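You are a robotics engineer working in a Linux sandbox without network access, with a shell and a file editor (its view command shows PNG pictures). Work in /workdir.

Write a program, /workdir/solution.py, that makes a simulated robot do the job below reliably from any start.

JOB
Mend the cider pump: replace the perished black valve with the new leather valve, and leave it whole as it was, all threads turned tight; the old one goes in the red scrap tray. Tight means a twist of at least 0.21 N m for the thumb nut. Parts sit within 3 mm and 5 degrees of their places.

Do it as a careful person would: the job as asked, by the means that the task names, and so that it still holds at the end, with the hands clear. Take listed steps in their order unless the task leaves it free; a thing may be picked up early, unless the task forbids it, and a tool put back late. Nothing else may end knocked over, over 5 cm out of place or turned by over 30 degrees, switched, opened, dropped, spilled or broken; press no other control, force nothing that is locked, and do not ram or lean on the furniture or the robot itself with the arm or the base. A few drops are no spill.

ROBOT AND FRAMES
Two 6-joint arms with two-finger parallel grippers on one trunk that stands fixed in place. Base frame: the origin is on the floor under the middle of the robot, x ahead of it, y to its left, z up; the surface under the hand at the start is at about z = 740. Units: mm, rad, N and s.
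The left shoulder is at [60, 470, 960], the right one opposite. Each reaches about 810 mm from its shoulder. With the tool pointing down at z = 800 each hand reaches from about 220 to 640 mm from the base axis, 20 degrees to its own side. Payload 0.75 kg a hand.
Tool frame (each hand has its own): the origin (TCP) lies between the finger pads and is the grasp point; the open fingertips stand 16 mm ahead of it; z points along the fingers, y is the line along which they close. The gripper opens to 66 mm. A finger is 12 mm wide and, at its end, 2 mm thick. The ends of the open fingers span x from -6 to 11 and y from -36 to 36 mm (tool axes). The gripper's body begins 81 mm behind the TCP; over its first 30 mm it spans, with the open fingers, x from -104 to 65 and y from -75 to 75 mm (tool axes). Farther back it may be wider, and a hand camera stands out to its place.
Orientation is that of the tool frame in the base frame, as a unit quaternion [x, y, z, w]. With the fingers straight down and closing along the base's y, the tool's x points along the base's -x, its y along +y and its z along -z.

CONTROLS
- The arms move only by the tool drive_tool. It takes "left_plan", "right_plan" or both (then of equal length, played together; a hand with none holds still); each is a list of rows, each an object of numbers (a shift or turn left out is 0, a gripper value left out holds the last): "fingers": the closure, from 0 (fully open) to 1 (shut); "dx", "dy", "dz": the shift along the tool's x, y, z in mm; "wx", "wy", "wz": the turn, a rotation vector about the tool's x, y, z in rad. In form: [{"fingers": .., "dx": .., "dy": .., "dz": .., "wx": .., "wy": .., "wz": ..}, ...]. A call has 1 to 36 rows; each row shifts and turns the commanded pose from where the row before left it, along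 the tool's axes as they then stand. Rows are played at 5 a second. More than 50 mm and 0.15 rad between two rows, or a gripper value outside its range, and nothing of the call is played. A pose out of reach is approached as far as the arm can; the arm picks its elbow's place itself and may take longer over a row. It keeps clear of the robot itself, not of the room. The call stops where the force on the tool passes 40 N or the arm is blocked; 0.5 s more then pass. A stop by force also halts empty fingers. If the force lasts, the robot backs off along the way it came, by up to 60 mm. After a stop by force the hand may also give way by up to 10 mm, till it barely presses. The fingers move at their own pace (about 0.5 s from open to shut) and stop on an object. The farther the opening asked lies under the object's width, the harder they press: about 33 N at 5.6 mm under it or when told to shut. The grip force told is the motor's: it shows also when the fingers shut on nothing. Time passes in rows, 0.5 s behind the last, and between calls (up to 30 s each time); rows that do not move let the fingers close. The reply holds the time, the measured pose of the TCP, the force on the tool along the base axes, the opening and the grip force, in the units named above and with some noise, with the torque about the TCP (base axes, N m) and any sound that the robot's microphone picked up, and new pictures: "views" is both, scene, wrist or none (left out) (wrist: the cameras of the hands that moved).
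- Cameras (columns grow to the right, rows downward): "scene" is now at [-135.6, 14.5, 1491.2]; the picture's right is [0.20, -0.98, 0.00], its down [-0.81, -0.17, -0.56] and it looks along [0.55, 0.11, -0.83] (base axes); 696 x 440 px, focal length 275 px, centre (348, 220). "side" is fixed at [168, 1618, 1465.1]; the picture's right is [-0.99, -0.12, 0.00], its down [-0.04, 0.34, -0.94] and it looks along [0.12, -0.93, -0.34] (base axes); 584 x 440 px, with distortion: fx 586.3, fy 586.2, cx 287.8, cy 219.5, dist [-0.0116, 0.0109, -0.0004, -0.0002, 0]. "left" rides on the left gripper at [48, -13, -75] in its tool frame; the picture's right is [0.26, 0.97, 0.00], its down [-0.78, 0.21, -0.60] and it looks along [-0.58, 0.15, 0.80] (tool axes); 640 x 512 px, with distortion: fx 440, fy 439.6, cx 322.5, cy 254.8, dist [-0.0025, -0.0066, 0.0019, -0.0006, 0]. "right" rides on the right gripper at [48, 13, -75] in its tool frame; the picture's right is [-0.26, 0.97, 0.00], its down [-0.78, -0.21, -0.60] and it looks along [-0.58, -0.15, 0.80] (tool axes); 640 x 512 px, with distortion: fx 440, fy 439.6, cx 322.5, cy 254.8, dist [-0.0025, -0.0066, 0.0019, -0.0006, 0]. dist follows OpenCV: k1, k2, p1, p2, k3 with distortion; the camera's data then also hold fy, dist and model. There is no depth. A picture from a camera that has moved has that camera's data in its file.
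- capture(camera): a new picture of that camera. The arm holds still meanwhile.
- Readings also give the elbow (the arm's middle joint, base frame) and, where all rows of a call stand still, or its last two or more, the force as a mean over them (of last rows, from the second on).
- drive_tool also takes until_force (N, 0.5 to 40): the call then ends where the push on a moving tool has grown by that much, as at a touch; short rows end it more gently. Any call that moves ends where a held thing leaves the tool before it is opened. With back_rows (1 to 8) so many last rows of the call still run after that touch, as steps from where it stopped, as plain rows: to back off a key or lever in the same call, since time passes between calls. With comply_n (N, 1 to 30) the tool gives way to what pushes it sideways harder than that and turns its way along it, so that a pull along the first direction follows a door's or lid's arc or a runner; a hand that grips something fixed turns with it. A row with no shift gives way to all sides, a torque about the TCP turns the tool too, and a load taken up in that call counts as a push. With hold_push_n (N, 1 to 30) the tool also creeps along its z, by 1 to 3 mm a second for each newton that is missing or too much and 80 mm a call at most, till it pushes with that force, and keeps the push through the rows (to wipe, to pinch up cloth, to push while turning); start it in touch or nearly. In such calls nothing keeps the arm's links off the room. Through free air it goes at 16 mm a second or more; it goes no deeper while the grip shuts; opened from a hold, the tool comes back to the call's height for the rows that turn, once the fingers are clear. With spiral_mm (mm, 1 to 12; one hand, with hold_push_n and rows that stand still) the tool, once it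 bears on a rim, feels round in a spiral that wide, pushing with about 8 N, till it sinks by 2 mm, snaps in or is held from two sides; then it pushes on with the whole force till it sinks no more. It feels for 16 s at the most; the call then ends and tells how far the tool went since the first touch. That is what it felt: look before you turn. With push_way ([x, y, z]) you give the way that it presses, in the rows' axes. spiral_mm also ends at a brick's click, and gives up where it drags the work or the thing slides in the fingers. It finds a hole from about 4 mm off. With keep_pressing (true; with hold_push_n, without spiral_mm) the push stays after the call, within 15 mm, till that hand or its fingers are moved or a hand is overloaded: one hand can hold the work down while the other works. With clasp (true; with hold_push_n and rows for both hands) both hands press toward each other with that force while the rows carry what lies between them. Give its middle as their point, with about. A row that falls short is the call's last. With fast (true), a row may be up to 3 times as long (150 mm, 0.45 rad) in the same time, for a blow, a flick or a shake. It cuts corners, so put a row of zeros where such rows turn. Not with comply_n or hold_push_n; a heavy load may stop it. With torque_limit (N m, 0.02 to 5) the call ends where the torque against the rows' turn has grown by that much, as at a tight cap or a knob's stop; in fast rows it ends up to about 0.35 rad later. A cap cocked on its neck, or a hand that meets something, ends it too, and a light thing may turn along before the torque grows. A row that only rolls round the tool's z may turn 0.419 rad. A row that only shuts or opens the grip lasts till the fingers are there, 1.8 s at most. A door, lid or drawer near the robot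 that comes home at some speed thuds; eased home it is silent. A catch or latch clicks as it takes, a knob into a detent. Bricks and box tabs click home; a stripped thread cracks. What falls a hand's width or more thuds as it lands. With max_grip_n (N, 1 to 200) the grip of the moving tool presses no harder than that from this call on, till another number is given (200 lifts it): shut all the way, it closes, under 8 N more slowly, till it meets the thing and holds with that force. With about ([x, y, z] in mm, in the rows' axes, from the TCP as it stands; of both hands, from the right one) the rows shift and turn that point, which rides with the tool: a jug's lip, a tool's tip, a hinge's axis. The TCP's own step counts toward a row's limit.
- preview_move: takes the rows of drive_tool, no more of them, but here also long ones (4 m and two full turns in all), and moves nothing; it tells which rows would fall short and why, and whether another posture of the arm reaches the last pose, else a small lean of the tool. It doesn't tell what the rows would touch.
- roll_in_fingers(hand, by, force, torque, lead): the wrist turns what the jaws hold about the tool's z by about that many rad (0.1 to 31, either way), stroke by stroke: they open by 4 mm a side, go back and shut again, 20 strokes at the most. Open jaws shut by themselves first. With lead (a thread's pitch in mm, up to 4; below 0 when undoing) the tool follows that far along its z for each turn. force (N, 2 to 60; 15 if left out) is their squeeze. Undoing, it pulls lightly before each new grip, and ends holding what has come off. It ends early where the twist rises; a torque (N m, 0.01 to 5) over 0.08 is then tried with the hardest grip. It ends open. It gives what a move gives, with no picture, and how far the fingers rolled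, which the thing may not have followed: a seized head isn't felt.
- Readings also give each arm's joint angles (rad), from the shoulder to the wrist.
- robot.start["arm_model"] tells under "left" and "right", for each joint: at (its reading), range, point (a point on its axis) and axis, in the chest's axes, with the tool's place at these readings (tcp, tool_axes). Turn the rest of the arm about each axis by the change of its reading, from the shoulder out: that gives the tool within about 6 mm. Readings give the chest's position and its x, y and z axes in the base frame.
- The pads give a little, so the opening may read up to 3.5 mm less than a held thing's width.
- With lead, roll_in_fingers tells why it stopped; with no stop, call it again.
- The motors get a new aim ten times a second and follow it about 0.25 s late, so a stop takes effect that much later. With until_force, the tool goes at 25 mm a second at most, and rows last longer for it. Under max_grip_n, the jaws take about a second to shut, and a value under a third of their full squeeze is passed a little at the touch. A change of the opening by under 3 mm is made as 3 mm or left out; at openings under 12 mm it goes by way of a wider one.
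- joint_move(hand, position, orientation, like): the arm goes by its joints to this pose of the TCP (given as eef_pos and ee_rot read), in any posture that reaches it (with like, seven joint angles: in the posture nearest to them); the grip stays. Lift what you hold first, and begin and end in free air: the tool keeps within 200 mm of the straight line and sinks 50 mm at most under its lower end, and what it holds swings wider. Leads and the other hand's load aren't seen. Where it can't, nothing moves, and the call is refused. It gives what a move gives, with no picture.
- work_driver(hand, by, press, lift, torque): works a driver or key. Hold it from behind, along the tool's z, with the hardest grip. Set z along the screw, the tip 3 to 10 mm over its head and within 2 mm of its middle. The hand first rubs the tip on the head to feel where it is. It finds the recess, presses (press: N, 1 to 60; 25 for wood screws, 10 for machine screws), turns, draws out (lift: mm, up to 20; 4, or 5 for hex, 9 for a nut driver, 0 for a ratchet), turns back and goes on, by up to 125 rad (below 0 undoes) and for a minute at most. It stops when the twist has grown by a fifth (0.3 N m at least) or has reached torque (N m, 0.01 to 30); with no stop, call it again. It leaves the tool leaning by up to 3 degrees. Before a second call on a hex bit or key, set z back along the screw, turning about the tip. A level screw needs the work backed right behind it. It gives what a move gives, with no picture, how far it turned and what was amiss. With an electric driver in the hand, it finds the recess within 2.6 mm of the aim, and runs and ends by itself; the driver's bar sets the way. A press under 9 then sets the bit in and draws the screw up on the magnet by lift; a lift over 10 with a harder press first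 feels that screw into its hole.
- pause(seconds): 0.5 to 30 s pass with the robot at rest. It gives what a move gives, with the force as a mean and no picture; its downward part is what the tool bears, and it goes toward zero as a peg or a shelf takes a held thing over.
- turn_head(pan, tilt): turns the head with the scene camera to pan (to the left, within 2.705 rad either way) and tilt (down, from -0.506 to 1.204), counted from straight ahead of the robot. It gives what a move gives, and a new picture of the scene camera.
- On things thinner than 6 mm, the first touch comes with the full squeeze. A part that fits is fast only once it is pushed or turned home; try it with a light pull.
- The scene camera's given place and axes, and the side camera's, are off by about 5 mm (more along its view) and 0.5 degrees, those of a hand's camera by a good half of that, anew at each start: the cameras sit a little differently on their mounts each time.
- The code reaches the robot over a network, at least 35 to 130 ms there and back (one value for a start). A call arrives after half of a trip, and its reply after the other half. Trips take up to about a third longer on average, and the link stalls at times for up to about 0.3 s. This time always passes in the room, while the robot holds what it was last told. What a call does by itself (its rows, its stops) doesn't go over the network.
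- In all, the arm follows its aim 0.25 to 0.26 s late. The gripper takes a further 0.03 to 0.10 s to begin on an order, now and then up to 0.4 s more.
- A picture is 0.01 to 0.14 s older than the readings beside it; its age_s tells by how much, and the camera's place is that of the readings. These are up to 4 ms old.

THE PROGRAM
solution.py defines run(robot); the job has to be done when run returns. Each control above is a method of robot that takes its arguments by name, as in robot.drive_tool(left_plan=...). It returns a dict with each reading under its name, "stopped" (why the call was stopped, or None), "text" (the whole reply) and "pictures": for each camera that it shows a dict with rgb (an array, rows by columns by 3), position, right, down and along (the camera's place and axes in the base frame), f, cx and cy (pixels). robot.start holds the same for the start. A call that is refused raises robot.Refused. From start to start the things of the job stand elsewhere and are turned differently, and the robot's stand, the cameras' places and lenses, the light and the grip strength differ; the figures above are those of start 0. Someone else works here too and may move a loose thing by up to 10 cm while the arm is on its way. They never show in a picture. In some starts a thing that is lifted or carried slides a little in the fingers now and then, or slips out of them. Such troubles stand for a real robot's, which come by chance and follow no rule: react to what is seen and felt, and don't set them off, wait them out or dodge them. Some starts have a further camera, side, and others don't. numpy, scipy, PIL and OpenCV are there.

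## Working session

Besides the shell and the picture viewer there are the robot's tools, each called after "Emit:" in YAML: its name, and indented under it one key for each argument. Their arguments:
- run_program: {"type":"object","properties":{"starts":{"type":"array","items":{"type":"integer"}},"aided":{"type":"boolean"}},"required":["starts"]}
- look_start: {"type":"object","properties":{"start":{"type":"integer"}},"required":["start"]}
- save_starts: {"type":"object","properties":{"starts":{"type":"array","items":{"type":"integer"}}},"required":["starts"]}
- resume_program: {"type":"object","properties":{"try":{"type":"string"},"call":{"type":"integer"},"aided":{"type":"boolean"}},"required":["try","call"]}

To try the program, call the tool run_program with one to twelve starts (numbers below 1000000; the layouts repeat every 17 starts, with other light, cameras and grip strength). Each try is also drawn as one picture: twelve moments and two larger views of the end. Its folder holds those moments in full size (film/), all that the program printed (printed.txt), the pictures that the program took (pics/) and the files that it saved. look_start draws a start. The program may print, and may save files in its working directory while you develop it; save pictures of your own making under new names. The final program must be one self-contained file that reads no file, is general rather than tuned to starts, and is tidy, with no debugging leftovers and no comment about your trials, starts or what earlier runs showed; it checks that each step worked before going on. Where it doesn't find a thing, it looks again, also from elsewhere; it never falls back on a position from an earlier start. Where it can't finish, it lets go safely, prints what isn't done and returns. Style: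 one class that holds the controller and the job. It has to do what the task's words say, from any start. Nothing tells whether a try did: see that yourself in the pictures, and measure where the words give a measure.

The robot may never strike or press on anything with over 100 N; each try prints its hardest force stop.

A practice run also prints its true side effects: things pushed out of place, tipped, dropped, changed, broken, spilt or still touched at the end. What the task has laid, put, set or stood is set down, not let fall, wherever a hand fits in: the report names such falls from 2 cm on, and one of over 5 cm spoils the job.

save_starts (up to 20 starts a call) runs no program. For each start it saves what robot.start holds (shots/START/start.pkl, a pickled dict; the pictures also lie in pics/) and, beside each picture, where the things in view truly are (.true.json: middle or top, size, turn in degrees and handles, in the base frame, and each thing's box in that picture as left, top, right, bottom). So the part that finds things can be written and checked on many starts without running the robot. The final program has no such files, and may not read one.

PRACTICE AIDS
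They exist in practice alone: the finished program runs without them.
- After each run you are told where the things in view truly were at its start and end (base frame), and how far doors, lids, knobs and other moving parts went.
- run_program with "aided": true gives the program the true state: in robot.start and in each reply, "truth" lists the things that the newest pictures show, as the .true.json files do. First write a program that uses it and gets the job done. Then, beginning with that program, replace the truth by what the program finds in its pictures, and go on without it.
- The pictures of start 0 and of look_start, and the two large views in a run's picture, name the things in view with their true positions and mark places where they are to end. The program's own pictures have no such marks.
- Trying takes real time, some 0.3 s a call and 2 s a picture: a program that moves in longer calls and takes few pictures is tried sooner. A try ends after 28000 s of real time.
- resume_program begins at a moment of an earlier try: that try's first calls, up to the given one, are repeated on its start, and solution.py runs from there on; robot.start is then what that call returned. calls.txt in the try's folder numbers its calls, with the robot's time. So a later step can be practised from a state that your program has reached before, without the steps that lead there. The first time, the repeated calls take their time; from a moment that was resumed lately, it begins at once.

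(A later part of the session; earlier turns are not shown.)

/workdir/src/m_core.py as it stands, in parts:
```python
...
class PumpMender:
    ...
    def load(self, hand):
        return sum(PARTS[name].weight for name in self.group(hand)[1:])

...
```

```bash
cd /workdir; for s in 4 2; do echo "=== $s"; sed -n '/DROP/,$p' runs/051_start$s/dev.txt | grep -vE "went|foot ok" | cut -c1-175 | head -90; done
```

```text
=== 4
  #183 t276 DROP second nut [ 52.5   3.7 184.2]
  #187 t280 RECOVER second nut ['y", line 2200, in notice_slips', 'y", line 1167, in notice_slips']
  #193 t287 v23 second nut BAD q0.42 c0.00 n66 d [393.2  29.1 893.8] tilt 13.1 err [  12.8 -108.    -2.4] true [382.0, 131.0, 905.0] yaw -79 tilt 0
  #193 t287 PERCH False
  #195 t289 v24 second nut BAD q0.32 c0.00 n58 d [-13.    5.8  -0.9] tilt 0.0 err [   9.6 -108.1    5.4] true [382.0, 131.0, 905.0] yaw -79 tilt 0
  #195 t289 v24 second nut BAD q0.50 c0.12 n56 d [-30.5  44.4  -2.2] tilt 0.6 err [ -7.9 -69.5   4.2] true [382.0, 131.0, 905.0] yaw -79 tilt 0
  #197 t292 v25 second nut ok q0.86 c0.74 n42 d [602.3 -46.8 758.9] tilt 179.9 err [-0.5  0.7  0.9] true [603.0, -52.0, 749.0] yaw -175 tilt 180
  #197 t292 discover second nut 420 True tilt 3.14
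  #200 t319 v26 second nut ok q0.91 c0.74 n74 d [602.9 -45.  755.8] tilt 179.8 err [ 0.1  2.4 -2.2] true [603.0, -52.0, 749.0] yaw -175 tilt 180
  #200 t319 discover second nut 180 True tilt 3.14
  #202 t329 v27 second nut ok q0.81 c0.75 n109 d [604.  -43.2 755.6] tilt 179.3 err [ 1.3  4.4 -2.4] true [603.0, -52.0, 749.0] yaw -175 tilt 180
  #202 t329 discover second nut 40 True tilt 3.14
  #202 t329 take second nut right lean 2.40 merit 0.52 to FALLEN 3.14 way 1.73
  #205 t339 v28 second nut ok q0.87 c0.53 n178 d [-1.5  2.6 -1.6] tilt 179.8 err [-0.3  6.9 -4. ] true [603.0, -52.0, 749.0] yaw -175 tilt 180
  #206 t341 settle x0 [-0.1  0.6  0.4] [-0. -0.  0.]
  #207 t341 v29 second nut ok q0.94 c0.40 n196 d [ 0.7  0.5 -1.8] tilt 179.1 err [ 0.5  7.6 -5.8] true [603.0, -52.0, 749.0] yaw -175 tilt 180
  #216 t350 settle x8 [ 0.2  0.4 -2.2] [-0.7 -0.2  0.1]
  #218 t352 clamp right second nut 26.8 32.5
  #220 t354 slide to 22 x2: 21.9 aside [ 0.5 -0.  -0.7] [ 0.  -0.5] F [7.5, 4.4, -5.2]
  #221 t354 v30 second nut ok q0.93 c0.21 n192 d [-0.1 -0.2  1.9] tilt 177.8 err [ 1.4  5.9 -4.9] true [601.0, -49.0, 772.0] yaw -174 tilt 180
  #224 t361 v31 second nut ok q0.90 c0.34 n193 d [-0.  -0.2 -0.1] tilt 86.1 err [ 5.4 -3.6 -0.7] true [433.0, -410.0, 787.0] yaw 179 tilt 85
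  #225 t363 settle x0 [0.7 0.2 1.2] [-0.  -0.2  0. ]
  #230 t368 slide to -14 x5: -2.4 aside [ 0.1  0.5 -1.3] [-2.   0.9] F [-1.3, -1.2, 15.1]
  #230 t368 release second nut tilt 1.50
  #234 t371 v32 second nut ok q0.82 c0.66 n198 d [ 0.8  3.9 -0.4] tilt 90.8 err [6.  0.6 0.8] true [434.0, -411.0, 753.0] yaw -174 tilt 90
  #234 t371 RECOVER second nut ['y", line 2200, in notice_slips', 'y", line 1167, in notice_slips']
  #235 t373 PERCH False
  #238 t378 v33 second nut ok q0.73 c0.71 n66 d [ 441.6 -420.2  747.5] tilt 91.0 err [ 7.1 -4.8 -5.6] true [434.0, -411.0, 753.0] yaw -174 tilt 90
  #238 t378 discover second nut 179 True tilt 1.57
  #240 t387 v34 second nut ok q0.83 c0.82 n112 d [ 435.2 -395.2  753.7] tilt 88.8 err [2.1 2.3 0.9] true [434.0, -411.0, 753.0] yaw -174 tilt 90
  #240 t387 discover second nut 40 True tilt 1.57
  #240 t387 take second nut right lean 0.83 merit 1.00 to FALLEN 1.57 way -1.50
  #243 t395 v35 second nut ok q0.91 c0.66 n144 d [ 4.   2.6 -2.9] tilt 89.4 err [ 6.5  4.9 -1.8] true [434.0, -411.0, 753.0] yaw -174 tilt 90
  #245 t398 settle x1 [-1.4  0.1 -0.5] [0.1 0.4 0.5]
  #246 t398 v36 second nut ok q0.95 c0.65 n163 d [-0.3 -0.4 -0.5] tilt 89.1 err [ 6.2  4.5 -2.1] true [434.0, -411.0, 753.0] yaw -174 tilt 90
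  #248 t400 settle x1 [-0.5  0.8 -0.5] [ 0.3  0.1 -0.1]
  #250 t402 clamp right second nut 25.1 32.6
  #254 t406 slide to 22 x4: 23.3 aside [-0.4 -0.2 -1. ] [0.9 0. ] F [1.8, -0.4, -4.8]
  #255 t406 v37 second nut ok q0.84 c0.59 n128 d [-0.2 -0.3  0.4] tilt 89.4 err [ 6.2  4.3 -2.3] true [434.0, -411.0, 777.0] yaw -172 tilt 90
  #257 t411 v38 second nut ok q0.80 c0.33 n127 d [ 0.3 -1.1 -0.6] tilt 1.2 err [ 7.8 -3.  -1. ] true [438.0, -404.0, 781.0] yaw 139 tilt 2
  #258 t413 settle x0 [-0.4 -0.5  0.8] [-0.1 -0.1  0. ]
  #263 t417 slide to -14 x5: 0.5 aside [ 0.8  0.8 -1.1] [-1.8  0.1] F [-6.5, 0.8, 20.5]
  #263 t417 release second nut tilt 0.00
  #267 t420 v39 second nut ok q0.82 c0.54 n159 d [-0.3  1.5  0.1] tilt 0.9 err [ 7.7 -2.3  0.1] true [439.0, -401.0, 749.0] yaw 140 tilt 0
  #267 t420 RECOVER second nut ['y", line 2200, in notice_slips', 'y", line 1167, in notice_slips']
  #268 t422 PERCH False
  #271 t428 v40 second nut ok q0.92 c0.71 n54 d [ 443.  -394.5  736.7] tilt 0.4 err [ 4.2  2.  -3.3] true [439.0, -401.0, 749.0] yaw 140 tilt 0
  #271 t428 discover second nut 180 True tilt 0.00
  #273 t436 v41 second nut ok q0.93 c0.57 n81 d [ 443.2 -394.2  737.9] tilt 0.3 err [ 4.5  2.2 -2.1] true [439.0, -401.0, 749.0] yaw 140 tilt 0
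  #273 t436 discover second nut 40 True tilt 0.00
  #273 t436 turning True left span 1.1 lean 0.00
  #273 t436 turning True right span 0.8 lean 0.19
  #273 t436 take second nut right lean 0.19 merit 1.01 to [404.4  21.7 903. ]
  #276 t444 v42 second nut ok q0.88 c0.82 n119 d [0.4 2.  1. ] tilt 0.9 err [ 5.   4.1 -1.1] true [439.0, -401.0, 749.0] yaw 140 tilt 0
  #277 t445 settle x0 [-0.7  0.4  0.6] [-0.  -0.2 -0.2]
  #278 t445 v43 second nut ok q0.90 c0.80 n132 d [ 0.   0.3 -0. ] tilt 1.1 err [ 5.1  4.4 -1.2] true [439.0, -401.0, 749.0] yaw 140 tilt 0
  #280 t448 settle x1 [ 0.4  0.1 -0.4] [-0.  -0.2 -0.1]
  #282 t450 clamp right second nut 26.6 32.9
  #284 t452 slide to 22 x2: 21.7 aside [ 0.1  0.4 -0.5] [-0.5  0.3] F [4.7, 0.8, -5.6]
  #285 t452 v44 second nut ok q0.87 c0.79 n96 d [ 0.1  0.2 -0.3] tilt 0.9 err [ 5.1  4.4 -1.8] true [439.0, -401.0, 771.0] yaw 141 tilt 0
  #287 t456 v45 second nut ok q0.95 c0.59 n96 d [-0.1  0.  -0. ] tilt 0.9 err [ -6.3  -6.6 -19.1] true [408.0, 22.0, 946.0] yaw 155 tilt 2
  #288 t456 v46 foot BAD q0.49 c0.39 n432 d [-17.8 -20.2 -18.3] tilt 7.8 
  #288 t456 v46 second nut ok q0.95 c0.60 n96 d [-0.5 -0.2  2.5] tilt 2.0 err [0.3 5.6 1.1] true [408.0, 22.0, 941.0] yaw 155 tilt 2
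  #289 t458 DROP second nut [ 49.2   5.8 183.8]
  #290 SOUND heard: thud
  #293 t462 RECOVER second nut ['y", line 2200, in notice_slips', 'y", line 1167, in notice_slips']
  #297 t471 v47 second nut BAD q0.47 c0.00 n62 d [395.2  33.5 895.2] tilt 7.9 err [  12.1 -108.7   -0.9] true [382.0, 131.0, 905.0] yaw -79 tilt 0
  #297 t471 PERCH False
  #299 t474 v48 second nut BAD q0.56 c0.00 n23 d [515.    3.5 760. ] tilt 89.4 err [144.9  69.5  11. ] true [368.0, -85.0, 749.0] yaw -104 tilt 0
  #299 t474 discover second nut 180 False tilt 0.00
  #301 t482 v49 second nut ok q0.94 c0.79 n36 d [369.5 -74.6 743.9] tilt 0.3 err [1.1 0.3 3.9] true [368.0, -85.0, 749.0] yaw -104 tilt 0
  #301 t482 discover second nut 420 True tilt 0.00
  #305 t509 v50 second nut ok q0.91 c0.78 n54 d [369.4 -84.5 741.6] tilt 0.3 err [ 0.9 -9.6  1.6] true [368.0, -85.0, 749.0] yaw -104 tilt 0
  #305 t509 discover second nut 180 True tilt 0.00
  #307 t518 v51 second nut ok q0.87 c0.71 n88 d [381.6 -93.6 740.9] tilt 0.5 err [ 13.1 -18.6   0.9] true [368.0, -85.0, 749.0] yaw -104 tilt 0
  #307 t518 discover second nut 40 True tilt 0.00
  #307 t518 turning True left span 1.1 lean 0.00
  #307 t518 turning True right span 0.6 lean 0.19
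  #307 t518 take second nut right lean 0.19 merit 1.02 to [405.6  27.4 903. ]
  #310 t527 v52 second nut BAD q0.46 c0.56 n106 d [ 4.6 16.9 -6.3] tilt 0.7 err [17.7 -1.9 -5.4] true [368.0, -85.0, 749.0] yaw -104 tilt 0
  #310 t527 v52 second nut ok q0.88 c0.76 n119 d [ 3.4 14.   8.5] tilt 1.8 err [16.3 -4.9  9.4] true [368.0, -85.0, 749.0] yaw -104 tilt 0
  #312 t529 v53 second nut ok q0.80 c0.84 n120 d [-1.3 -0.4  0.5] tilt 0.8 err [15.2 -5.1  9.9] true [368.0, -85.0, 749.0] yaw -104 tilt 0
  #313 t530 settle x0 [-0.5  0.1  0.3] [ 0.1  0.  -0.1]
  #314 t530 v54 second nut ok q0.77 c0.78 n131 d [-0.1 -0.4  0.3] tilt 0.9 err [15.1 -5.5 10.2] true [368.0, -85.0, 749.0] yaw -104 tilt 0
  #316 t533 settle x1 [-0.7 -0.3 -0.5] [-0.2  0.1 -0.1]
  #318 t535 clamp right second nut 25.1 32.4
  #322 t539 slide to 22 x4: 22.0 aside [ 0.1 -0.1  0.2] [1.6 0.5] F [1.8, 2.0, -4.9]
  #323 t539 v55 second nut ok q0.79 c0.81 n91 d [ 0.1  0.5 -0.4] tilt 1.0 err [15.2 -4.7  8.8] true [367.0, -86.0, 772.0] yaw -109 tilt 1
  #323 t539 RECOVER None ['ution.py", line 2188, in bring', 'ution.py", line 1718, in bring']
  #325 t542 v56 second nut ok q0.88 c0.82 n91 d [-0.   0.5 -0.5] tilt 0.8 err [17.  -4.2 10.1] true [397.0, -166.0, 769.0] yaw -112 tilt 2
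=== 2
  #146 t260 DROP first nut [-50.3  -5.2 175.7]
  #148 SOUND heard: thud
  #150 t264 RECOVER first nut ['y", line 2200, in notice_slips', 'y", line 1167, in notice_slips']
  #156 t273 v23 first nut BAD q0.41 c0.00 n62 d [399.8  84.  895.9] tilt 9.3 err [ 56.1  -9.9 127.8] true [345.0, 101.0, 777.0] yaw 94 tilt 180
  #156 t273 PERCH False
  #158 t276 v24 first nut BAD q0.33 c0.00 n57 d [-11.3  -1.2  -0.7] tilt 0.0 err [ 57.   -9.3 133.6] true [345.0, 101.0, 777.0] yaw 94 tilt 180
  #158 t276 v24 first nut BAD q0.54 c0.00 n56 d [-45.1   6.1 -26. ] tilt 0.7 err [ 23.1  -1.9 108.4] true [345.0, 101.0, 777.0] yaw 94 tilt 180
  #160 t278 v25 first nut ok q0.80 c0.48 n43 d [341.8  87.  770.9] tilt 52.5 err [-3.5 -1.3 -0.6] true [345.0, 101.0, 777.0] yaw 94 tilt 180
  #160 t278 discover first nut 420 True tilt 0.91
  #162 t301 v26 first nut ok q0.74 c0.78 n74 d [327.4  98.4 781. ] tilt 90.1 err [-7.5  1.7  4. ] true [345.0, 101.0, 777.0] yaw 94 tilt 180
  #162 t301 discover first nut 180 True tilt 1.57
  #164 t310 v27 first nut ok q0.84 c0.46 n103 d [344.7  95.1 784.5] tilt 179.4 err [ 1.  -0.3 -1.5] true [345.0, 101.0, 777.0] yaw 94 tilt 180
  #164 t310 discover first nut 40 True tilt 3.14
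  #164 t310 take first nut left lean 2.40 merit 1.00 to FALLEN 3.14 way -0.77
  #167 t318 v28 first nut ok q0.92 c0.13 n141 d [-0.   0.3 -2.9] tilt 179.0 err [ 1.1 -0.1 -4.3] true [345.0, 101.0, 777.0] yaw 94 tilt 180
  #169 t321 settle x1 [ 1.1 -1.2  0.6] [-0.1 -0.5 -0.1]
  #170 t321 v29 first nut ok q0.94 c0.11 n161 d [-0.2  0.1  0.7] tilt 179.0 err [ 0.9  0.1 -3.7] true [345.0, 101.0, 777.0] yaw 94 tilt 180
  #175 t327 settle x4 [ 0.2  0.9 -0.6] [-0.5  0.7  0.1]
  #177 t329 clamp left first nut 26.0 32.9
  #179 t331 slide to 22 x2: 22.3 aside [0.1 0.8 0.6] [-1.   0.7] F [4.4, -3.3, -6.1]
  #180 t331 v30 first nut ok q0.87 c0.03 n168 d [-0.4  0.3  0.3] tilt 179.5 err [ 2.1 -0.5 -3.1] true [345.0, 101.0, 799.0] yaw 94 tilt 179
  #182 t338 v31 first nut ok q0.85 c0.29 n166 d [-0.   0.1 -0.2] tilt 86.5 err [ 5.3  2.9 -1. ] true [374.0, 245.0, 787.0] yaw 147 tilt 86
  #183 t340 settle x0 [ 1.8 -1.6  0.5] [ 0.  -0.5  0.1]
  #189 t346 slide to -14 x6: -3.5 aside [0.  0.6 1.7] [-1.9 -0.2] F [-5.0, 0.6, 14.9]
  #189 t346 release first nut tilt 1.50
  #193 t349 v32 first nut ok q0.88 c0.17 n182 d [-0.3 -0.4 -1.5] tilt 90.5 err [ 3.9  2.2 -0.2] true [378.0, 249.0, 753.0] yaw 127 tilt 90
  #193 t349 RECOVER first nut ['y", line 2200, in notice_slips', 'y", line 1167, in notice_slips']
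  #194 t351 PERCH False
  #197 t356 v33 first nut ok q0.78 c0.58 n73 d [373.3 238.1 751.9] tilt 89.1 err [ 3.4  0.6 -1. ] true [378.0, 249.0, 753.0] yaw 127 tilt 90
  #197 t356 discover first nut 180 True tilt 1.57
  #199 t365 v34 first nut ok q0.72 c0.46 n108 d [373.7 238.2 751.9] tilt 91.0 err [ 4.1  0.4 -1.2] true [378.0, 249.0, 753.0] yaw 127 tilt 90
  #199 t365 discover first nut 40 True tilt 1.57
  #199 t365 take first nut left lean 0.97 merit 1.00 to FALLEN 1.57 way 0.65
  #202 t372 v35 first nut ok q0.91 c0.49 n142 d [-2.   0.2 -2.6] tilt 88.9 err [ 2.2  0.6 -3.7] true [378.0, 249.0, 753.0] yaw 127 tilt 90
  #203 t374 settle x0 [-0.2  0.9 -0.3] [ 0.3 -0.2 -0.2]
  #204 t374 v36 first nut ok q0.87 c0.51 n161 d [0.5 0.3 1.1] tilt 89.8 err [ 2.6  0.9 -2.5] true [378.0, 249.0, 753.0] yaw 127 tilt 90
  #205 t375 settle x0 [-0.7  0.1 -1. ] [ 0.1 -0.   0.2]
  #207 t377 clamp left first nut 25.0 32.4
  #211 t381 slide to 22 x4: 23.9 aside [0.2 0.2 0.3] [-1.1  0.3] F [5.5, -2.6, -3.5]
  #212 t381 v37 first nut ok q0.93 c0.55 n123 d [-0.6 -0.  -1. ] tilt 90.2 err [ 1.5  0.1 -3.6] true [380.0, 249.0, 777.0] yaw 127 tilt 90
  #214 t386 v38 first nut ok q0.90 c0.53 n75 d [-2.1 -0.9  0.9] tilt 6.3 err [ 3.5 -0.2 -0.1] true [440.0, 244.0, 782.0] yaw 175 tilt 6
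  #215 t388 settle x0 [ 1.9 -1.8  0.3] [-0.1 -0.4  0.3]
  #221 t394 slide to -14 x6: 0.2 aside [0.2 1.3 2.2] [-1.9  2.1] F [-6.4, 1.8, 16.0]
  #221 t394 release first nut tilt 0.10
  #225 t397 v39 first nut ok q0.91 c0.12 n152 d [ 0.2 -0.1 -1.1] tilt 0.9 err [ 3.6 -0.5 -0.2] true [444.0, 244.0, 749.0] yaw 173 tilt 0
  #225 t397 RECOVER first nut ['y", line 2200, in notice_slips', 'y", line 1167, in notice_slips']
  #226 t399 PERCH False
  #229 t403 v40 first nut ok q0.82 c0.44 n58 d [442.  237.9 743.1] tilt 0.1 err [-0.7 -0.4  3.1] true [444.0, 244.0, 749.0] yaw 173 tilt 0
  #229 t403 discover first nut 179 True tilt 0.00
  #231 t412 v41 first nut ok q0.79 c0.62 n89 d [445.3 237.2 739. ] tilt 1.6 err [ 2.7 -1.3 -1. ] true [444.0, 244.0, 749.0] yaw 173 tilt 0
  #231 t412 discover first nut 40 True tilt 0.00
  #231 t412 turning True left span 1.1 lean 0.00
  #231 t412 take first nut left lean 0.00 merit 1.03 to [412.1  87.2 903. ]
  #234 t422 v42 first nut ok q0.77 c0.87 n109 d [-1.2  0.5 -1.8] tilt 0.5 err [ 1.3 -0.6 -2.7] true [444.0, 244.0, 749.0] yaw 173 tilt 0
  #235 t423 settle x0 [ 1.   0.8 -1.4] [ 0.1 -0.3  0.2]
  #236 t423 v43 first nut ok q0.81 c0.82 n119 d [-0.2  0.1  0.1] tilt 0.3 err [ 1.1 -0.5 -2.6] true [444.0, 244.0, 749.0] yaw 173 tilt 0
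  #237 t425 settle x0 [ 0.6 -0.7 -0.7] [-0.  -0.5  0.1]
  #239 t427 clamp left first nut 25.0 33.4
  #241 t429 slide to 22 x2: 21.3 aside [-0.  -0.1  0.1] [ 0.3 -0. ] F [4.1, -2.3, -4.7]
  #242 t429 v44 first nut ok q0.90 c0.72 n83 d [-0.4 -1.7  1.6] tilt 0.5 err [ 1.4  0.3 -1.8] true [442.0, 242.0, 771.0] yaw -177 tilt 0
  #245 t433 v45 first nut ok q0.95 c0.75 n84 d [-0.4  0.1  0.3] tilt 0.7 err [-0.5 -0.  -1.2] true [414.0, 92.0, 932.0] yaw -141 tilt 1
  #246 t433 v46 first nut ok q0.94 c0.74 n84 d [-0.2  0.1  0.1] tilt 1.0 err [-0.5 -0.1 -1.5] true [414.0, 92.0, 932.0] yaw -141 tilt 1
  #247 t435 DROP first nut [-53.9  -0.  171.1]
  #248 SOUND heard: thud
  #251 t440 RECOVER first nut ['y", line 2200, in notice_slips', 'y", line 1167, in notice_slips']
  #257 t448 v48 first nut BAD q0.43 c0.00 n62 d [402.5  82.3 893.7] tilt 14.7 err [-47.7  44.2 120.4] true [451.0, 46.0, 782.0] yaw -33 tilt 153
  #257 t448 PERCH False
  #259 t451 v49 first nut BAD q0.36 c0.00 n57 d [-11.3  -1.2  -0.7] tilt 0.0 err [-48.8  45.7 128.6] true [451.0, 46.0, 782.0] yaw -33 tilt 153
  #259 t451 v49 first nut BAD q0.51 c0.04 n54 d [-26.3  -7.1 -20.3] tilt 0.4 err [-63.7  39.8 109. ] true [451.0, 46.0, 782.0] yaw -33 tilt 153
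  #261 t453 v50 first nut ok q0.71 c0.00 n42 d [651.7 225.4 779.9] tilt 180.0 err [201.7 185.  -11.1] true [451.0, 46.0, 782.0] yaw -33 tilt 153
  #261 t453 discover first nut 420 True tilt 3.14
  #263 t475 v51 first nut BAD q0.69 c0.00 n82 d [614.3 206.9 803.9] tilt 90.1 err [163.4 175.4  21.9] true [451.0, 46.0, 782.0] yaw -33 tilt 153
  #263 t475 discover first nut 180 False tilt 3.14
  #265 t484 v52 first nut BAD q0.72 c0.00 n42 d [612.1  78.8 747.4] tilt 51.9 err [169.3  38.6 -29. ] true [451.0, 46.0, 782.0] yaw -33 tilt 153
  #265 t484 discover first nut 420 False tilt 3.14
  #267 t504 v53 first nut ok q0.55 c0.16 n19 d [311.3  24.6 748. ] tilt 52.0 err [ -63.6   49.1 -151.5] true [383.0, -19.0, 905.0] yaw -105 tilt 0
  #267 t504 discover first nut 420 True tilt 0.91
  #269 t527 v54 first nut ok q0.66 c0.26 n25 d [326.3  67.9 753.9] tilt 89.5 err [ -46.6   92.1 -151.1] true [383.0, -19.0, 905.0] yaw -105 tilt 0
  #269 t527 discover first nut 180 True tilt 1.57
  #271 t537 v55 first nut ok q0.58 c0.45 n100 d [315.3  48.1 747.3] tilt 48.1 err [ -59.9   71.8 -151.7] true [383.0, -19.0, 905.0] yaw -105 tilt 0
  #271 t537 discover first nut 40 True tilt 0.91
Stopped, as I cannot get at the fallen first nut. Not done: on
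```

```bash
cd /workdir && grep -nE "v4[5-7] " runs/051_start4/dev.txt | cut -c1-170; sed -n '/#323 t539 RECOVER/,$p' runs/051_start4/dev.txt | cut -c1-150 | head -14; for s in 10 12 14 16; do echo "=== $s"; sed -n '/DROP/,$p' runs/051_start$s/dev.txt | grep -E "DROP|take|release|STOP|clamp|discover.* 40|Stopped|RECOVER" | cut -c1-130 | tail -22;  grep -E "nut (ok|BAD)" runs/051_start$s/dev.txt | tail -2 | cut -c1-170; done
```

```text
163:  #287 t456 v45 second nut ok q0.95 c0.59 n96 d [-0.1  0.  -0. ] tilt 0.9 err [ -6.3  -6.6 -19.1] true [408.0, 22.0, 946.0] yaw 155 tilt 2
164:  #288 t456 v46 foot BAD q0.49 c0.39 n432 d [-17.8 -20.2 -18.3] tilt 7.8 
165:  #288 t456 v46 foot ok q0.67 c0.47 n422 d [-17.6 -15.7 -15.2] tilt 3.3 
166:  #288 t456 v46 second nut ok q0.95 c0.60 n96 d [-0.5 -0.2  2.5] tilt 2.0 err [0.3 5.6 1.1] true [408.0, 22.0, 941.0] yaw 155 tilt 2
172:  #297 t471 v47 foot ok q0.87 c0.74 n680 d [ 2.9 15.   0.2] tilt 0.0 
173:  #297 t471 v47 second nut BAD q0.47 c0.00 n62 d [395.2  33.5 895.2] tilt 7.9 err [  12.1 -108.7   -0.9] true [382.0, 131.0, 905.0] yaw -79 tilt 0
  #323 t539 RECOVER None ['ution.py", line 2188, in bring', 'ution.py", line 1718, in bring']
  #324 t542 went right [ 413.1 -161.5  792.7] off [ 1.5 -0.6 -1.4] 4s
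  #325 t542 v56 second nut ok q0.88 c0.82 n91 d [-0.   0.5 -0.5] tilt 0.8 err [17.  -4.2 10.1] true [397.0, -166.0, 769.0] yaw -112 tilt 2
  #326 t544 settle x0 [ 0.1  0.5 -1.1] [ 0.1  0.  -0.2]
  #329 t547 slide to -14 x3: 11.2 aside [-0.7  0.6  0.3] [-3.4 -2.2] F [-5.3, -3.8, 15.5]
  #329 t547 RECOVER None ['ution.py", line 2188, in bring', 'ution.py", line 1718, in bring']
  #330 t550 went right [ 413.1 -161.8  793.2] off [ 1.  -0.4 -0.6] 3s
  #331 t550 v57 second nut ok q0.87 c0.81 n91 d [ 0.   0.2 -0.1] tilt 0.5 err [15.6 -4.4 10.3] true [398.0, -166.0, 770.0] yaw -114 tilt 3
  #332 t552 settle x0 [-0.1 -0.4 -1.1] [-0.2  0.3  0. ]
  #335 t555 slide to -14 x3: 11.1 aside [-0.4  0.5  0.3] [-1.7 -1.7] F [-4.0, -4.2, 16.5]
  #335 t555 RECOVER None ['ution.py", line 2188, in bring', 'ution.py", line 1718, in bring']
  #336 t558 went right [ 413.1 -161.9  793.3] off [-0.3 -1.8  0. ] 3s
  #337 t558 v58 second nut ok q0.90 c0.82 n88 d [ 0.1  0.1 -0.1] tilt 0.1 err [16.2 -3.8  9.9] true [396.0, -168.0, 771.0] yaw -115 tilt 3
  #338 t560 settle x0 [-0.3 -0.3 -0.8] [-0.1  0.1 -0.2]
=== 10
  #162 t271 DROP first nut [-54.5   1.8 171.8]
  #166 t277 RECOVER first nut ['y", line 2200, in notice_slips', 'y", line 1167, in notice_slips']
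  #185 t354 discover first nut 40 True tilt 0.91
  #185 t354 take first nut left lean 0.76 merit 0.44 to FALLEN 0.91 way 0.49
  #190 t369 RECOVER first nut ['y", line 2200, in notice_slips', 'y", line 1167, in notice_slips']
  #196 t381 discover first nut 40 True tilt 0.91
  #196 t381 take first nut right lean 0.91 merit 0.50 to FALLEN 0.91 way 0.04
  #201 t399 RECOVER first nut ['y", line 2200, in notice_slips', 'y", line 1167, in notice_slips']
  #208 t409 discover first nut 40 True tilt 0.91
Stopped, as I cannot get at the fallen first nut. Not done: on
  #207 t409 v34 first nut ok q0.61 c0.69 n43 d [424.  -19.3 781.5] tilt 90.1 err [-34.3 -20.   28.5] true [453.0, -6.0, 753.0] yaw -179 tilt 90
  #208 t409 v35 first nut ok q0.64 c0.47 n26 d [448.4  -5.  749.2] tilt 51.9 err [-13.2  -1.7   1.8] true [453.0, -6.0, 753.0] yaw -179 tilt 90
=== 12
  #211 t346 discover first nut 40 True tilt 0.00
  #211 t346 take first nut left lean 0.00 merit 1.02 to [353.9  86.1 903. ]
  #219 t359 clamp left first nut 25.0 32.6
  #226 t368 DROP first nut [-54.5  -0.6 175.6]
  #230 t372 RECOVER first nut ['y", line 2200, in notice_slips', 'y", line 1167, in notice_slips']
  #245 t416 discover first nut 40 True tilt 3.14
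  #245 t416 take first nut right lean 2.29 merit 1.00 to FALLEN 3.14 way -0.27
  #258 t436 clamp right first nut 37.8 0.0
  #258 t436 RECOVER first nut ['y", line 2200, in notice_slips', 'y", line 1167, in notice_slips']
  #265 t454 discover first nut 40 True tilt 3.14
  #265 t454 take first nut right lean 2.29 merit 1.00 to FALLEN 3.14 way 1.39
  #278 t477 clamp right first nut 37.8 0.1
  #278 t477 RECOVER first nut ['y", line 2200, in notice_slips', 'y", line 1167, in notice_slips']
  #285 t495 discover first nut 40 True tilt 3.14
  #285 t495 take first nut right lean 2.29 merit 1.00 to FALLEN 3.14 way -0.93
  #297 t515 clamp right first nut 37.8 0.1
  #297 t515 RECOVER first nut ['y", line 2200, in notice_slips', 'y", line 1167, in notice_slips']
  #304 t534 discover first nut 40 True tilt 3.14
  #304 t534 take first nut right lean 2.84 merit 0.73 to FALLEN 3.14 way 2.13
  #308 t548 RECOVER first nut ['y", line 2200, in notice_slips', 'y", line 1167, in notice_slips']
  #313 t558 discover first nut 40 True tilt 0.91
Stopped, as I cannot get at the fallen first nut. Not done: on
  #312 t558 v59 first nut ok q0.80 c0.41 n61 d [245.6  85.2 739. ] tilt 52.0 err [-0.9 -2.7 -4.4] true [237.0, 88.0, 749.0] yaw 20 tilt 180
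  #313 t558 v60 first nut ok q0.84 c0.46 n68 d [238.5  82.1 742.5] tilt 51.4 err [-4.2 -2.3 -0.9] true [237.0, 88.0, 749.0] yaw 20 tilt 180
=== 14
  #153 t252 RECOVER first nut ['y", line 2200, in notice_slips', 'y", line 1167, in notice_slips']
  #159 t260 take first nut left lean 0.31 merit 1.00 to FALLEN 0.91 way 1.93
  #183 t290 clamp left first nut 26.8 33.2
  #206 t317 release first nut tilt 0.00
  #210 t320 RECOVER first nut ['y", line 2200, in notice_slips', 'y", line 1167, in notice_slips']
  #216 t337 discover first nut 40 True tilt 3.14
  #216 t337 take first nut left lean 2.40 merit 0.99 to FALLEN 3.14 way -0.12
  #225 t351 clamp left first nut 26.0 33.1
  #239 t370 release first nut tilt 1.50
  #243 t373 RECOVER first nut ['y", line 2200, in notice_slips', 'y", line 1167, in notice_slips']
  #249 t389 discover first nut 40 True tilt 1.57
  #249 t389 take first nut left lean 0.83 merit 1.00 to FALLEN 1.57 way 1.27
  #259 t403 clamp left first nut 25.0 33.2
  #271 t419 release first nut tilt 0.00
  #275 t422 RECOVER first nut ['y", line 2200, in notice_slips', 'y", line 1167, in notice_slips']
  #281 t438 discover first nut 40 True tilt 0.00
  #281 t438 take first nut left lean 0.00 merit 0.99 to [383.7 127.1 903. ]
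  #290 t453 clamp left first nut 27.0 33.0
  #298 t464 DROP first nut [-52.2  -0.3 173.6]
  #302 t469 RECOVER first nut ['y", line 2200, in notice_slips', 'y", line 1167, in notice_slips']
  #308 t476 take first nut right lean 0.17 merit 0.71 to FALLEN 0.91 way -1.32
Stopped, as I find no clear way for the right hand. Not done: on
  #297 t462 v49 first nut ok q0.98 c0.71 n93 d [-0.3  0.7  0.5] tilt 0.5 err [ 0.5  1.  -0.3] true [386.0, 127.0, 932.0] yaw 56 tilt 0
  #308 t476 v51 first nut ok q0.92 c0.60 n73 d [390.4 119.9 902.8] tilt 52.3 err [0.6 0.7 0.3] true [396.0, 113.0, 908.0] yaw 27 tilt 52
=== 16
  #211 t342 DROP second nut [ 55.1  -2.5 177.5]
  #215 t346 RECOVER second nut ['y", line 2200, in notice_slips', 'y", line 1167, in notice_slips']
  #233 t420 discover second nut 40 False tilt 3.14
  #267 t651 take second nut left lean 0.00 merit 1.03 to [262.9  45.4 903. ]
  #277 t678 clamp left second nut 26.4 32.5
  #288 t697 DROP second nut [ 48.4   0.1 169. ]
  #292 t702 RECOVER second nut ['y", line 2200, in notice_slips', 'y", line 1167, in notice_slips']
  #306 t748 discover second nut 40 False tilt 0.91
  #328 t906 discover second nut 40 False tilt 1.57
  #341 t993 discover second nut 40 True tilt 3.14
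Stopped, as I cannot get at the fallen second nut. Not done: on
  #340 t993 v79 second nut ok q0.92 c0.00 n78 d [216.4 208.1 741.8] tilt 178.7 err [  0.4   4.6 -16.2] true [212.0, 208.0, 749.0] yaw -133 tilt 180
  #341 t993 v80 second nut ok q0.90 c0.00 n78 d [218.8 206.4 741.9] tilt 178.3 err [  2.4   3.  -16.1] true [212.0, 208.0, 749.0] yaw -133 tilt 180
```

```bash
cd /workdir; sed -n '/#245 t416 take/,/#278 t477 RECOVER/p' runs/051_start12/dev.txt | cut -c1-160; echo; grep -B4 -A3 STOP runs/051_start16/dev.txt | cut -c1-170; echo; tail -5 runs/051_start14/dev.txt | cut -c1-170
```

```text
  #245 t416 take first nut right lean 2.29 merit 1.00 to FALLEN 3.14 way -0.27
  #248 t427 went right [313.8 -93.1 782.4] off [ 0.1 -2.2  1. ] 6s
  #249 t427 v46 first nut ok q0.80 c0.57 n144 d [-1.8 -3.   0.8] tilt 179.3 err [-0.7 -3.6  1.4] true [315.0, -55.0, 749.0] yaw 91 tilt 180
  #250 t429 settle x0 [0.9 1.1 0.2] [ 0.1 -0.2 -0.2]
  #251 t429 v47 first nut ok q0.78 c0.55 n153 d [-0.3  0.1  0. ] tilt 179.2 err [-0.9 -3.6  1.4] true [315.0, -55.0, 749.0] yaw 91 tilt 180
  #254 t432 settle x2 [-0.5  1.  -0.3] [-0.1  0.5  0.2]
  #258 t436 clamp right first nut 37.8 0.0
  #258 t436 RECOVER first nut ['y", line 2200, in notice_slips', 'y", line 1167, in notice_slips']
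  #259 t438 PERCH False
  #262 t445 went right [222.2 -81.1 911. ] off [ 1.  -1.5  0.6] 6s
  #263 t445 v48 first nut ok q0.85 c0.78 n81 d [306.4 -35.7 763.7] tilt 179.2 err [-3.6 -1.6  5.7] true [307.0, -37.0, 749.0] yaw 38 tilt 180
  #263 t445 discover first nut 180 True tilt 3.14
  #264 t454 went right [237.3 -24.5 812.6] off [-0.4  0.2 -1.9] 9s
  #265 t454 v49 first nut ok q0.81 c0.80 n103 d [311.2 -35.8 758. ] tilt 179.3 err [ 1.1 -1.6 -0. ] true [307.0, -37.0, 749.0] yaw 38 tilt 180
  #265 t454 discover first nut 40 True tilt 3.14
  #265 t454 take first nut right lean 2.29 merit 1.00 to FALLEN 3.14 way 1.39
  #269 t469 went right [305.9 -76.  781.7] off [ 0.2 -1.5  0.2] 10s
  #270 t469 v50 first nut ok q0.80 c0.55 n144 d [-1.9 -0.1  0.6] tilt 179.7 err [-0.8 -1.7  0.6] true [307.0, -37.0, 749.0] yaw 38 tilt 180
  #271 t470 settle x0 [-0.3  1.1  1. ] [ 0.1 -0.1  0.3]
  #272 t470 v51 first nut ok q0.86 c0.50 n155 d [ 0.2 -0.1  0.3] tilt 179.4 err [-0.5 -1.8  0.9] true [307.0, -37.0, 749.0] yaw 38 tilt 180
  #274 t473 settle x1 [ 0.1  0.3 -1.5] [0.  0.1 0.4]
  #278 t477 clamp right first nut 37.8 0.1
  #278 t477 RECOVER first nut ['y", line 2200, in notice_slips', 'y", line 1167, in notice_slips']

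  #106 t197 v13 second nut ok q0.97 c0.78 n152 d [ 0.4  0.3 -0.8] tilt 0.0 err [ 0.8  0.1 -0.2] true [270.0, 25.0, 911.0] yaw -47 tilt 0
  #110 t204 settle x3 [-0.9 -0.  -0.7] [ 0.   0.3 -0.1]
  #112 t205 clamp right second nut 25.1 33.1
  #116 t212 pull True 7.6 26.7
  #118 STOP stopped in row 1 (right hand): the held thing left the tool; the commanded pose is now the measured one
  #118 t213 RECOVER second nut ['y", line 2200, in notice_slips', 'y", line 1167, in notice_slips']
  #120 t219 went right [ 300. -380. 1060.] off [-0.9  0.3  0.6] 4s
  #121 t222 went left [ 187.7   97.3 1031.2] off [2.1 0.  0.1] 3s
--
chest position: [-0.1, 0.0, 959.9]
chest axes: [[1.0, 0.0, 0.0]
  #142 t248 v19 foot ok q0.79 c0.64 n867 d [-0.2 -0.3  0.8] tilt 0.4 
  #142 t248 v19 second nut ok q0.95 c0.61 n128 d [ 0.7 -1.  -0.7] tilt 0.0 err [ 1.2 -1.1 -0.9] true [270.0, 25.0, 912.0] yaw 97 tilt 0
  #146 STOP stopped in row 2 (right hand): the force on the tool passed its limit at 40 N (the readings are from after the stop); the commande
  #146 t257 settle x3 [ -8.1   6.3 -10.1] [-0.7  1.1 -1.8]
  #150 STOP stopped in row 2 (right hand): the force on the tool passed its limit at 40 N (the readings are from after the stop); the commande
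  #150 t262 settle x3 [ -8.2   4.2 -10.1] [-0.8  1.2 -0.3]
  #150 t262 RECOVER second nut ['on.py", line 1901, in recentre', 'tion.py", line 1672, in centre']
  #152 t267 went right [ 300. -380. 1060.] off [-11.9   2.7  -2. ] 4s

  #308 t476 PERCH True
  #308 t476 take first nut right lean 0.17 merit 0.71 to FALLEN 0.91 way -1.32
  #310 t481 went left [ 300.  380. 1060.] off [-1.1 -0.9 -1.7] 3s
Stopped, as I find no clear way for the right hand. Not done: on
  #312 t492 went right [ 300. -380. 1060.] off [0.1 0.8 1.9] 2s
```

```bash
cd /workdir && sed -n '/#112 t205 clamp/,/#175/p' runs/051_start16/dev.txt | cut -c1-200 | head -70; python3 - <<'E'
import pickle,numpy as np
from types import SimpleNamespace
np.set_printoptions(suppress=True,linewidth=200,precision=2)
L=pickle.load(open('runs/051_start16/log.pkl','rb'))
for c in L['calls']:
    if 132<=c['n']<=152: print(c['n'],c['h'],'rows',c['rows'],'fing' if c['fing'] else '    ','tool',c['tool'][:3,3],'aim-q',(c['aim']-c['q']),'q',c['q'],'F',c['F'],'w',c['w'],(c['stop'] or '')[:20])
E
sed -n 138,150p runs/051_start16/calls.txt | cut -c1-300
```

```text
  #112 t205 clamp right second nut 25.1 33.1
  #116 t212 pull True 7.6 26.7
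  #118 STOP stopped in row 1 (right hand): the held thing left the tool; the commanded pose is now the measured one
  #118 t213 RECOVER second nut ['y", line 2200, in notice_slips', 'y", line 1167, in notice_slips']
  #120 t219 went right [ 300. -380. 1060.] off [-0.9  0.3  0.6] 4s
  #121 t222 went left [ 187.7   97.3 1031.2] off [2.1 0.  0.1] 3s
  #122 t222 v14 foot ok q0.87 c0.74 n834 d [-0.4 -0.   0.5] tilt 0.1 
  #123 t224 went left [ 187.4   49.1 1046.4] off [ 0.5 -0.4 -0.5] 2s
  #124 t224 v15 foot ok q0.91 c0.69 n687 d [-0.7 -0.3  0.8] tilt 0.1 
  #124 t224 v15 second nut ok q0.95 c0.65 n63 d [275.8  22.1 901.9] tilt 3.6 err [ 1.  -0.4 -1.1] true [270.0, 25.0, 912.0] yaw 95 tilt 0
  #124 t224 PERCH False
  #125 t227 went left [ 177.7   52.2 1078.5] off [-1.1 -0.6  3.2] 3s
  #126 t227 v16 foot ok q0.90 c0.66 n639 d [0.7 0.5 0.4] tilt 0.1 
  #126 t227 v16 second nut ok q0.95 c0.46 n55 d [ 0.1 -0.2  0.1] tilt 0.0 err [ 0.6 -0.4 -0.5] true [270.0, 25.0, 912.0] yaw 95 tilt 0
  #126 t227 turning False right span 1.2 lean 0.00
  #128 t232 went left [ 300.  380. 1060.] off [ 0.1  1.1 -3. ] 3s
  #129 t236 went right [275.1  21.7 954.4] off [-0.6 -1.2  0.7] 4s
  #130 t236 v17 foot ok q0.85 c0.72 n526 d [-0.9 -0.6 -0.2] tilt 0.1 
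  #130 t236 v17 second nut ok q0.93 c0.85 n120 d [ 0.4 -0.3 -0.4] tilt 0.0 err [ 0.8 -0.5 -1. ] true [270.0, 25.0, 912.0] yaw 95 tilt 0
  #132 t238 settle x1 [ 0.1 -0.7  1.3] [-0.1  0.2 -0.2]
  #133 t238 v18 foot ok q0.84 c0.69 n549 d [ 0.1  0.3 -0.2] tilt 0.1 
  #133 t238 v18 second nut ok q0.94 c0.84 n133 d [ 0.1 -0.3 -0.2] tilt 0.1 err [ 0.6 -0.5 -0.8] true [270.0, 25.0, 912.0] yaw 95 tilt 0
  #134 t240 settle x0 [-0.1 -0.5 -0.9] [ 0.1 -0.1  0. ]
  #136 t242 settle x1 [-0.3 -0.4 -0.2] [ 0.  -0.2  0. ]
  #137 t243 clamp right second nut 26.7 33.0
  #139 t246 NOFOLLOW time: 245.6
left_eef_pos: [297.3, 392.3, 1057.8]
left_ee_rot: [-0.003, 0.999, 0.038, 0.002]
left_contact_force: [1.2, -0.8, 0.8]
left_wrist_torque: [-0.01, 0.05, -0.01]
left_width: 66.0
left_gripper_force: 0.1
left_joint angles: [0.374, -0.347, 0.0, 1.936, -0.072, 1.576, 0.379]
left_elbow: [17.1, 486.9, 1262.0]
right_eef_pos: [272.0, 16.7, 920.9]
right_ee_rot: [-0.634, 0.773, 0.004, -0.023]
right_contact_force: [1.9, 4.5, 0.4]
right_wrist_torque: [-0.03, 0.12, -0.01]
right_width: 36.3
right_gripper_force: 0.0
right_joint angles: [1.15, 0.705, 0.0, 0.963, 0.028, 1.511, -0.229]
right_elbow: [157.9, -250.9, 1150.1]
right hand out of reach, approached as far as the arm can: row 1 (row 1: the arm can't take that pose from this posture; short by 0.0 mm and 0.052 rad)
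right joints allow a turn about the tool's z of: [3.142, -2.793]
chest position: [-0.1, 0.0, 959.9]
chest axes: [[1.0, 0.0, 0.0]
  #142 t248 v19 foot ok q0.79 c0.64 n867 d [-0.2 -0.3  0.8] tilt 0.4 
  #142 t248 v19 second nut ok q0.95 c0.61 n128 d [ 0.7 -1.  -0.7] tilt 0.0 err [ 1.2 -1.1 -0.9] true [270.0, 25.0, 912.0] yaw 97 tilt 0
  #146 STOP stopped in row 2 (right hand): the force on the tool passed its limit at 40 N (the readings are from after the stop); the commande
  #146 t257 settle x3 [ -8.1   6.3 -10.1] [-0.7  1.1 -1.8]
  #150 STOP stopped in row 2 (right hand): the force on the tool passed its limit at 40 N (the readings are from after the stop); the commande
  #150 t262 settle x3 [ -8.2   4.2 -10.1] [-0.8  1.2 -0.3]
  #150 t262 RECOVER second nut ['on.py", line 1901, in recentre', 'tion.py", line 1672, in centre']
  #152 t267 went right [ 300. -380. 1060.] off [-11.9   2.7  -2. ] 4s
  #153 t270 went left [ 187.3   97.6 1031.2] off [-1.4 -1.3 -2.3] 3s
  #154 t270 v20 foot ok q0.87 c0.75 n768 d [-4.7 19.  -0.7] tilt 0.3 
  #155 t273 went left [ 174.8   71.9 1046.4] off [ 0.8  0.3 -1.2] 2s
  #156 t273 v21 foot ok q0.87 c0.67 n684 d [ 2.1  1.6 -0.6] tilt 0.2 
  #156 t273 v21 second nut ok q0.94 c0.63 n62 d [265.5  44.6 898.8] tilt 3.3 err [ 2.5 -1.2 -4.2] true [260.0, 49.0, 912.0] yaw 90 tilt 0
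  #156 t273 PERCH False
  #157 t276 went left [ 164.8   75.3 1079. ] off [ 1.1  0.6 -0.1] 3s
  #158 t276 v22 foot ok q0.89 c0.68 n665 d [ 1.  -0.8 -0.9] tilt 0.2 
  #158 t276 v22 second nut ok q0.98 c0.40 n55 d [-0.3  0.3  0. ] tilt 0.0 err [-0.5 -0.5 -0.2] true [260.0, 49.0, 912.0] yaw 90 tilt 0
  #158 t276 turning False right span 1.1 lean 0.00
  #160 t282 went left [ 300.  380. 1060.] off [ 0.4  1.2 -2.8] 3s
  #161 t285 went right [262.4  44.8 954.8] off [-1.8 -0.4 -0.1] 4s
  #162 t285 v23 foot ok q0.81 c0.75 n525 d [ 0.6  1.3 -0.8] tilt 0.1 
  #162 t285 v23 second nut ok q0.94 c0.89 n120 d [-0.2  0.4  0.3] tilt 0.0 err [-0.5 -0.4  0.1] true [260.0, 49.0, 912.0] yaw 90 tilt 0
  #163 t287 settle x0 [ 0.6 -0.4  1.3] [-0.2 -0.3 -0.1]
  #164 t287 v24 foot ok q0.81 c0.72 n550 d [ 0.3 -0.4 -0.4] tilt 0.1 
132 right rows 2      tool [274.72  22.56 940.25] aim-q [-0. -0.  0.  0.  0. -0.] q [1.15 0.7  0.91 0.02 1.55 0.92] F [2.6 6.2 1.4] w 38.0 
134 right rows 4      tool [274.9   22.36 923.26] aim-q [-0.01  0.01  0.01  0.01 -0.01 -0.  ] q [1.15 0.71 0.95 0.03 1.5  0.92] F [0.9 1.  3.4] w 38.0 
135 right rows 1      tool [275.01  22.47 925.36] aim-q [-0.   -0.    0.    0.   -0.01 -0.  ] q [1.15 0.71 0.94 0.03 1.51 0.92] F [-3.7 -7.5 -2.3] w 38.0 
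136 right rows 2      tool [275.1   22.25 922.55] aim-q [-0.   -0.    0.01  0.   -0.01 -0.  ] q [1.15 0.71 0.95 0.03 1.5  0.92] F [2.8 7.3 2.3] w 38.0 
137 right rows 1 fing tool [275.41  21.66 922.56] aim-q [-0.   -0.    0.01  0.01 -0.01 -0.  ] q [1.15 0.71 0.95 0.02 1.5  0.92] F [-1.6 -2.9  0.7] w 26.7 
138 right rows 4 fing tool [274.11  18.3  921.96] aim-q [-0.   -0.    0.    0.   -0.02 -0.05] q [ 1.15  0.71  0.96  0.03  1.52 -0.23] F [-2.9 -4.5  3.7] w 25.1 
139 right rows 7 fing tool [274.21  18.3  921.27] aim-q [0. 0. 0. 0. 0. 0.] q [ 1.15  0.71  0.96  0.03  1.51 -0.23] F [1.9 4.5 0.4] w 36.3 the arm did not foll
140 right rows 4 fing tool [302.48   7.08 927.67] aim-q [ 0.05 -0.01  0.03  0.01 -0.03 -0.03] q [ 1.1   0.71  0.93  0.02  1.54 -1.4 ] F [ -2.4 -16.2   0.1] w 35.6 
141 right rows 1 fing tool [302.38   6.59 927.86] aim-q [ 0.05 -0.01  0.04  0.01 -0.03 -0.02] q [ 1.1   0.71  0.93  0.02  1.54 -1.41] F [ -0.5 -13.8   2.1] w 37.6 
143 right rows 23      tool [282.47  16.48 933.14] aim-q [ 0.02 -0.02  0.03  0.   -0.05  0.06] q [1.13 0.7  0.93 0.03 1.54 0.87] F [ 0.1 -5.2  7.8] w 36.0 
144 right rows 2      tool [282.16  17.31 932.72] aim-q [ 0.03  0.01  0.04  0.01 -0.06  0.06] q [1.14 0.69 0.96 0.02 1.51 0.87] F [ -1.5 -17.9  18.9] w 35.0 
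145 right rows 2      tool [281.96  17.04 932.6 ] aim-q [ 0.03  0.01  0.04  0.01 -0.06  0.06] q [1.14 0.67 0.99 0.02 1.48 0.89] F [ -3.1 -18.2  19.5] w 35.0 
146 right rows 2      tool [282.57  15.73 932.9 ] aim-q [0. 0. 0. 0. 0. 0.] q [1.14 0.67 0.98 0.02 1.49 0.88] F [2.1 1.8 6.8] w 37.3 stopped in row 2 (ri
147 right rows 1      tool [282.85  17.77 932.66] aim-q [ 0.01 -0.   -0.01  0.   -0.    0.  ] q [1.14 0.66 1.   0.01 1.46 0.9 ] F [ 0.3 -4.7  4.4] w 33.3 
148 right rows 2      tool [282.33  18.69 932.5 ] aim-q [ 0.02  0.03 -0.01  0.01 -0.01  0.03] q [1.14 0.66 1.01 0.02 1.44 0.92] F [ -3.5 -20.7  16.3] w 31.4 
149 right rows 2      tool [282.34  19.09 932.47] aim-q [ 0.04  0.04 -0.01  0.01 -0.03  0.04] q [1.14 0.67 0.99 0.02 1.46 0.92] F [ -5.  -25.1  21.1] w 31.0 
150 right rows 2      tool [282.65  17.76 932.91] aim-q [0. 0. 0. 0. 0. 0.] q [1.14 0.68 0.97 0.01 1.49 0.91] F [2.1 2.2 7.2] w 33.3 stopped in row 2 (ri
151 right rows 5      tool [276.32  26.38 969.38] aim-q [ 0.   -0.02 -0.01 -0.    0.01 -0.01] q [1.15 0.68 0.85 0.02 1.59 0.94] F [ 0.3  0.4 -3.3] w 30.4 
152 right rows 13      tool [ 288.11 -377.25 1058.  ] aim-q [ 0.01  0.01 -0.02 -0.02  0.02  0.  ] q [ 0.37 -0.36  1.95  0.04  1.58  0.41] F [4.  1.4 1.6] w 30.4 
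138 244.2 s drive_tool
139 245.6 s drive_tool
140 246.9 s drive_tool
141 248.3 s drive_tool
142 248.3 s capture
143 254.2 s drive_tool
144 255.2 s drive_tool
145 256.1 s drive_tool
146 257.4 s drive_tool
147 258.4 s drive_tool
148 259.4 s drive_tool
149 260.5 s drive_tool
150 261.8 s drive_tool
```

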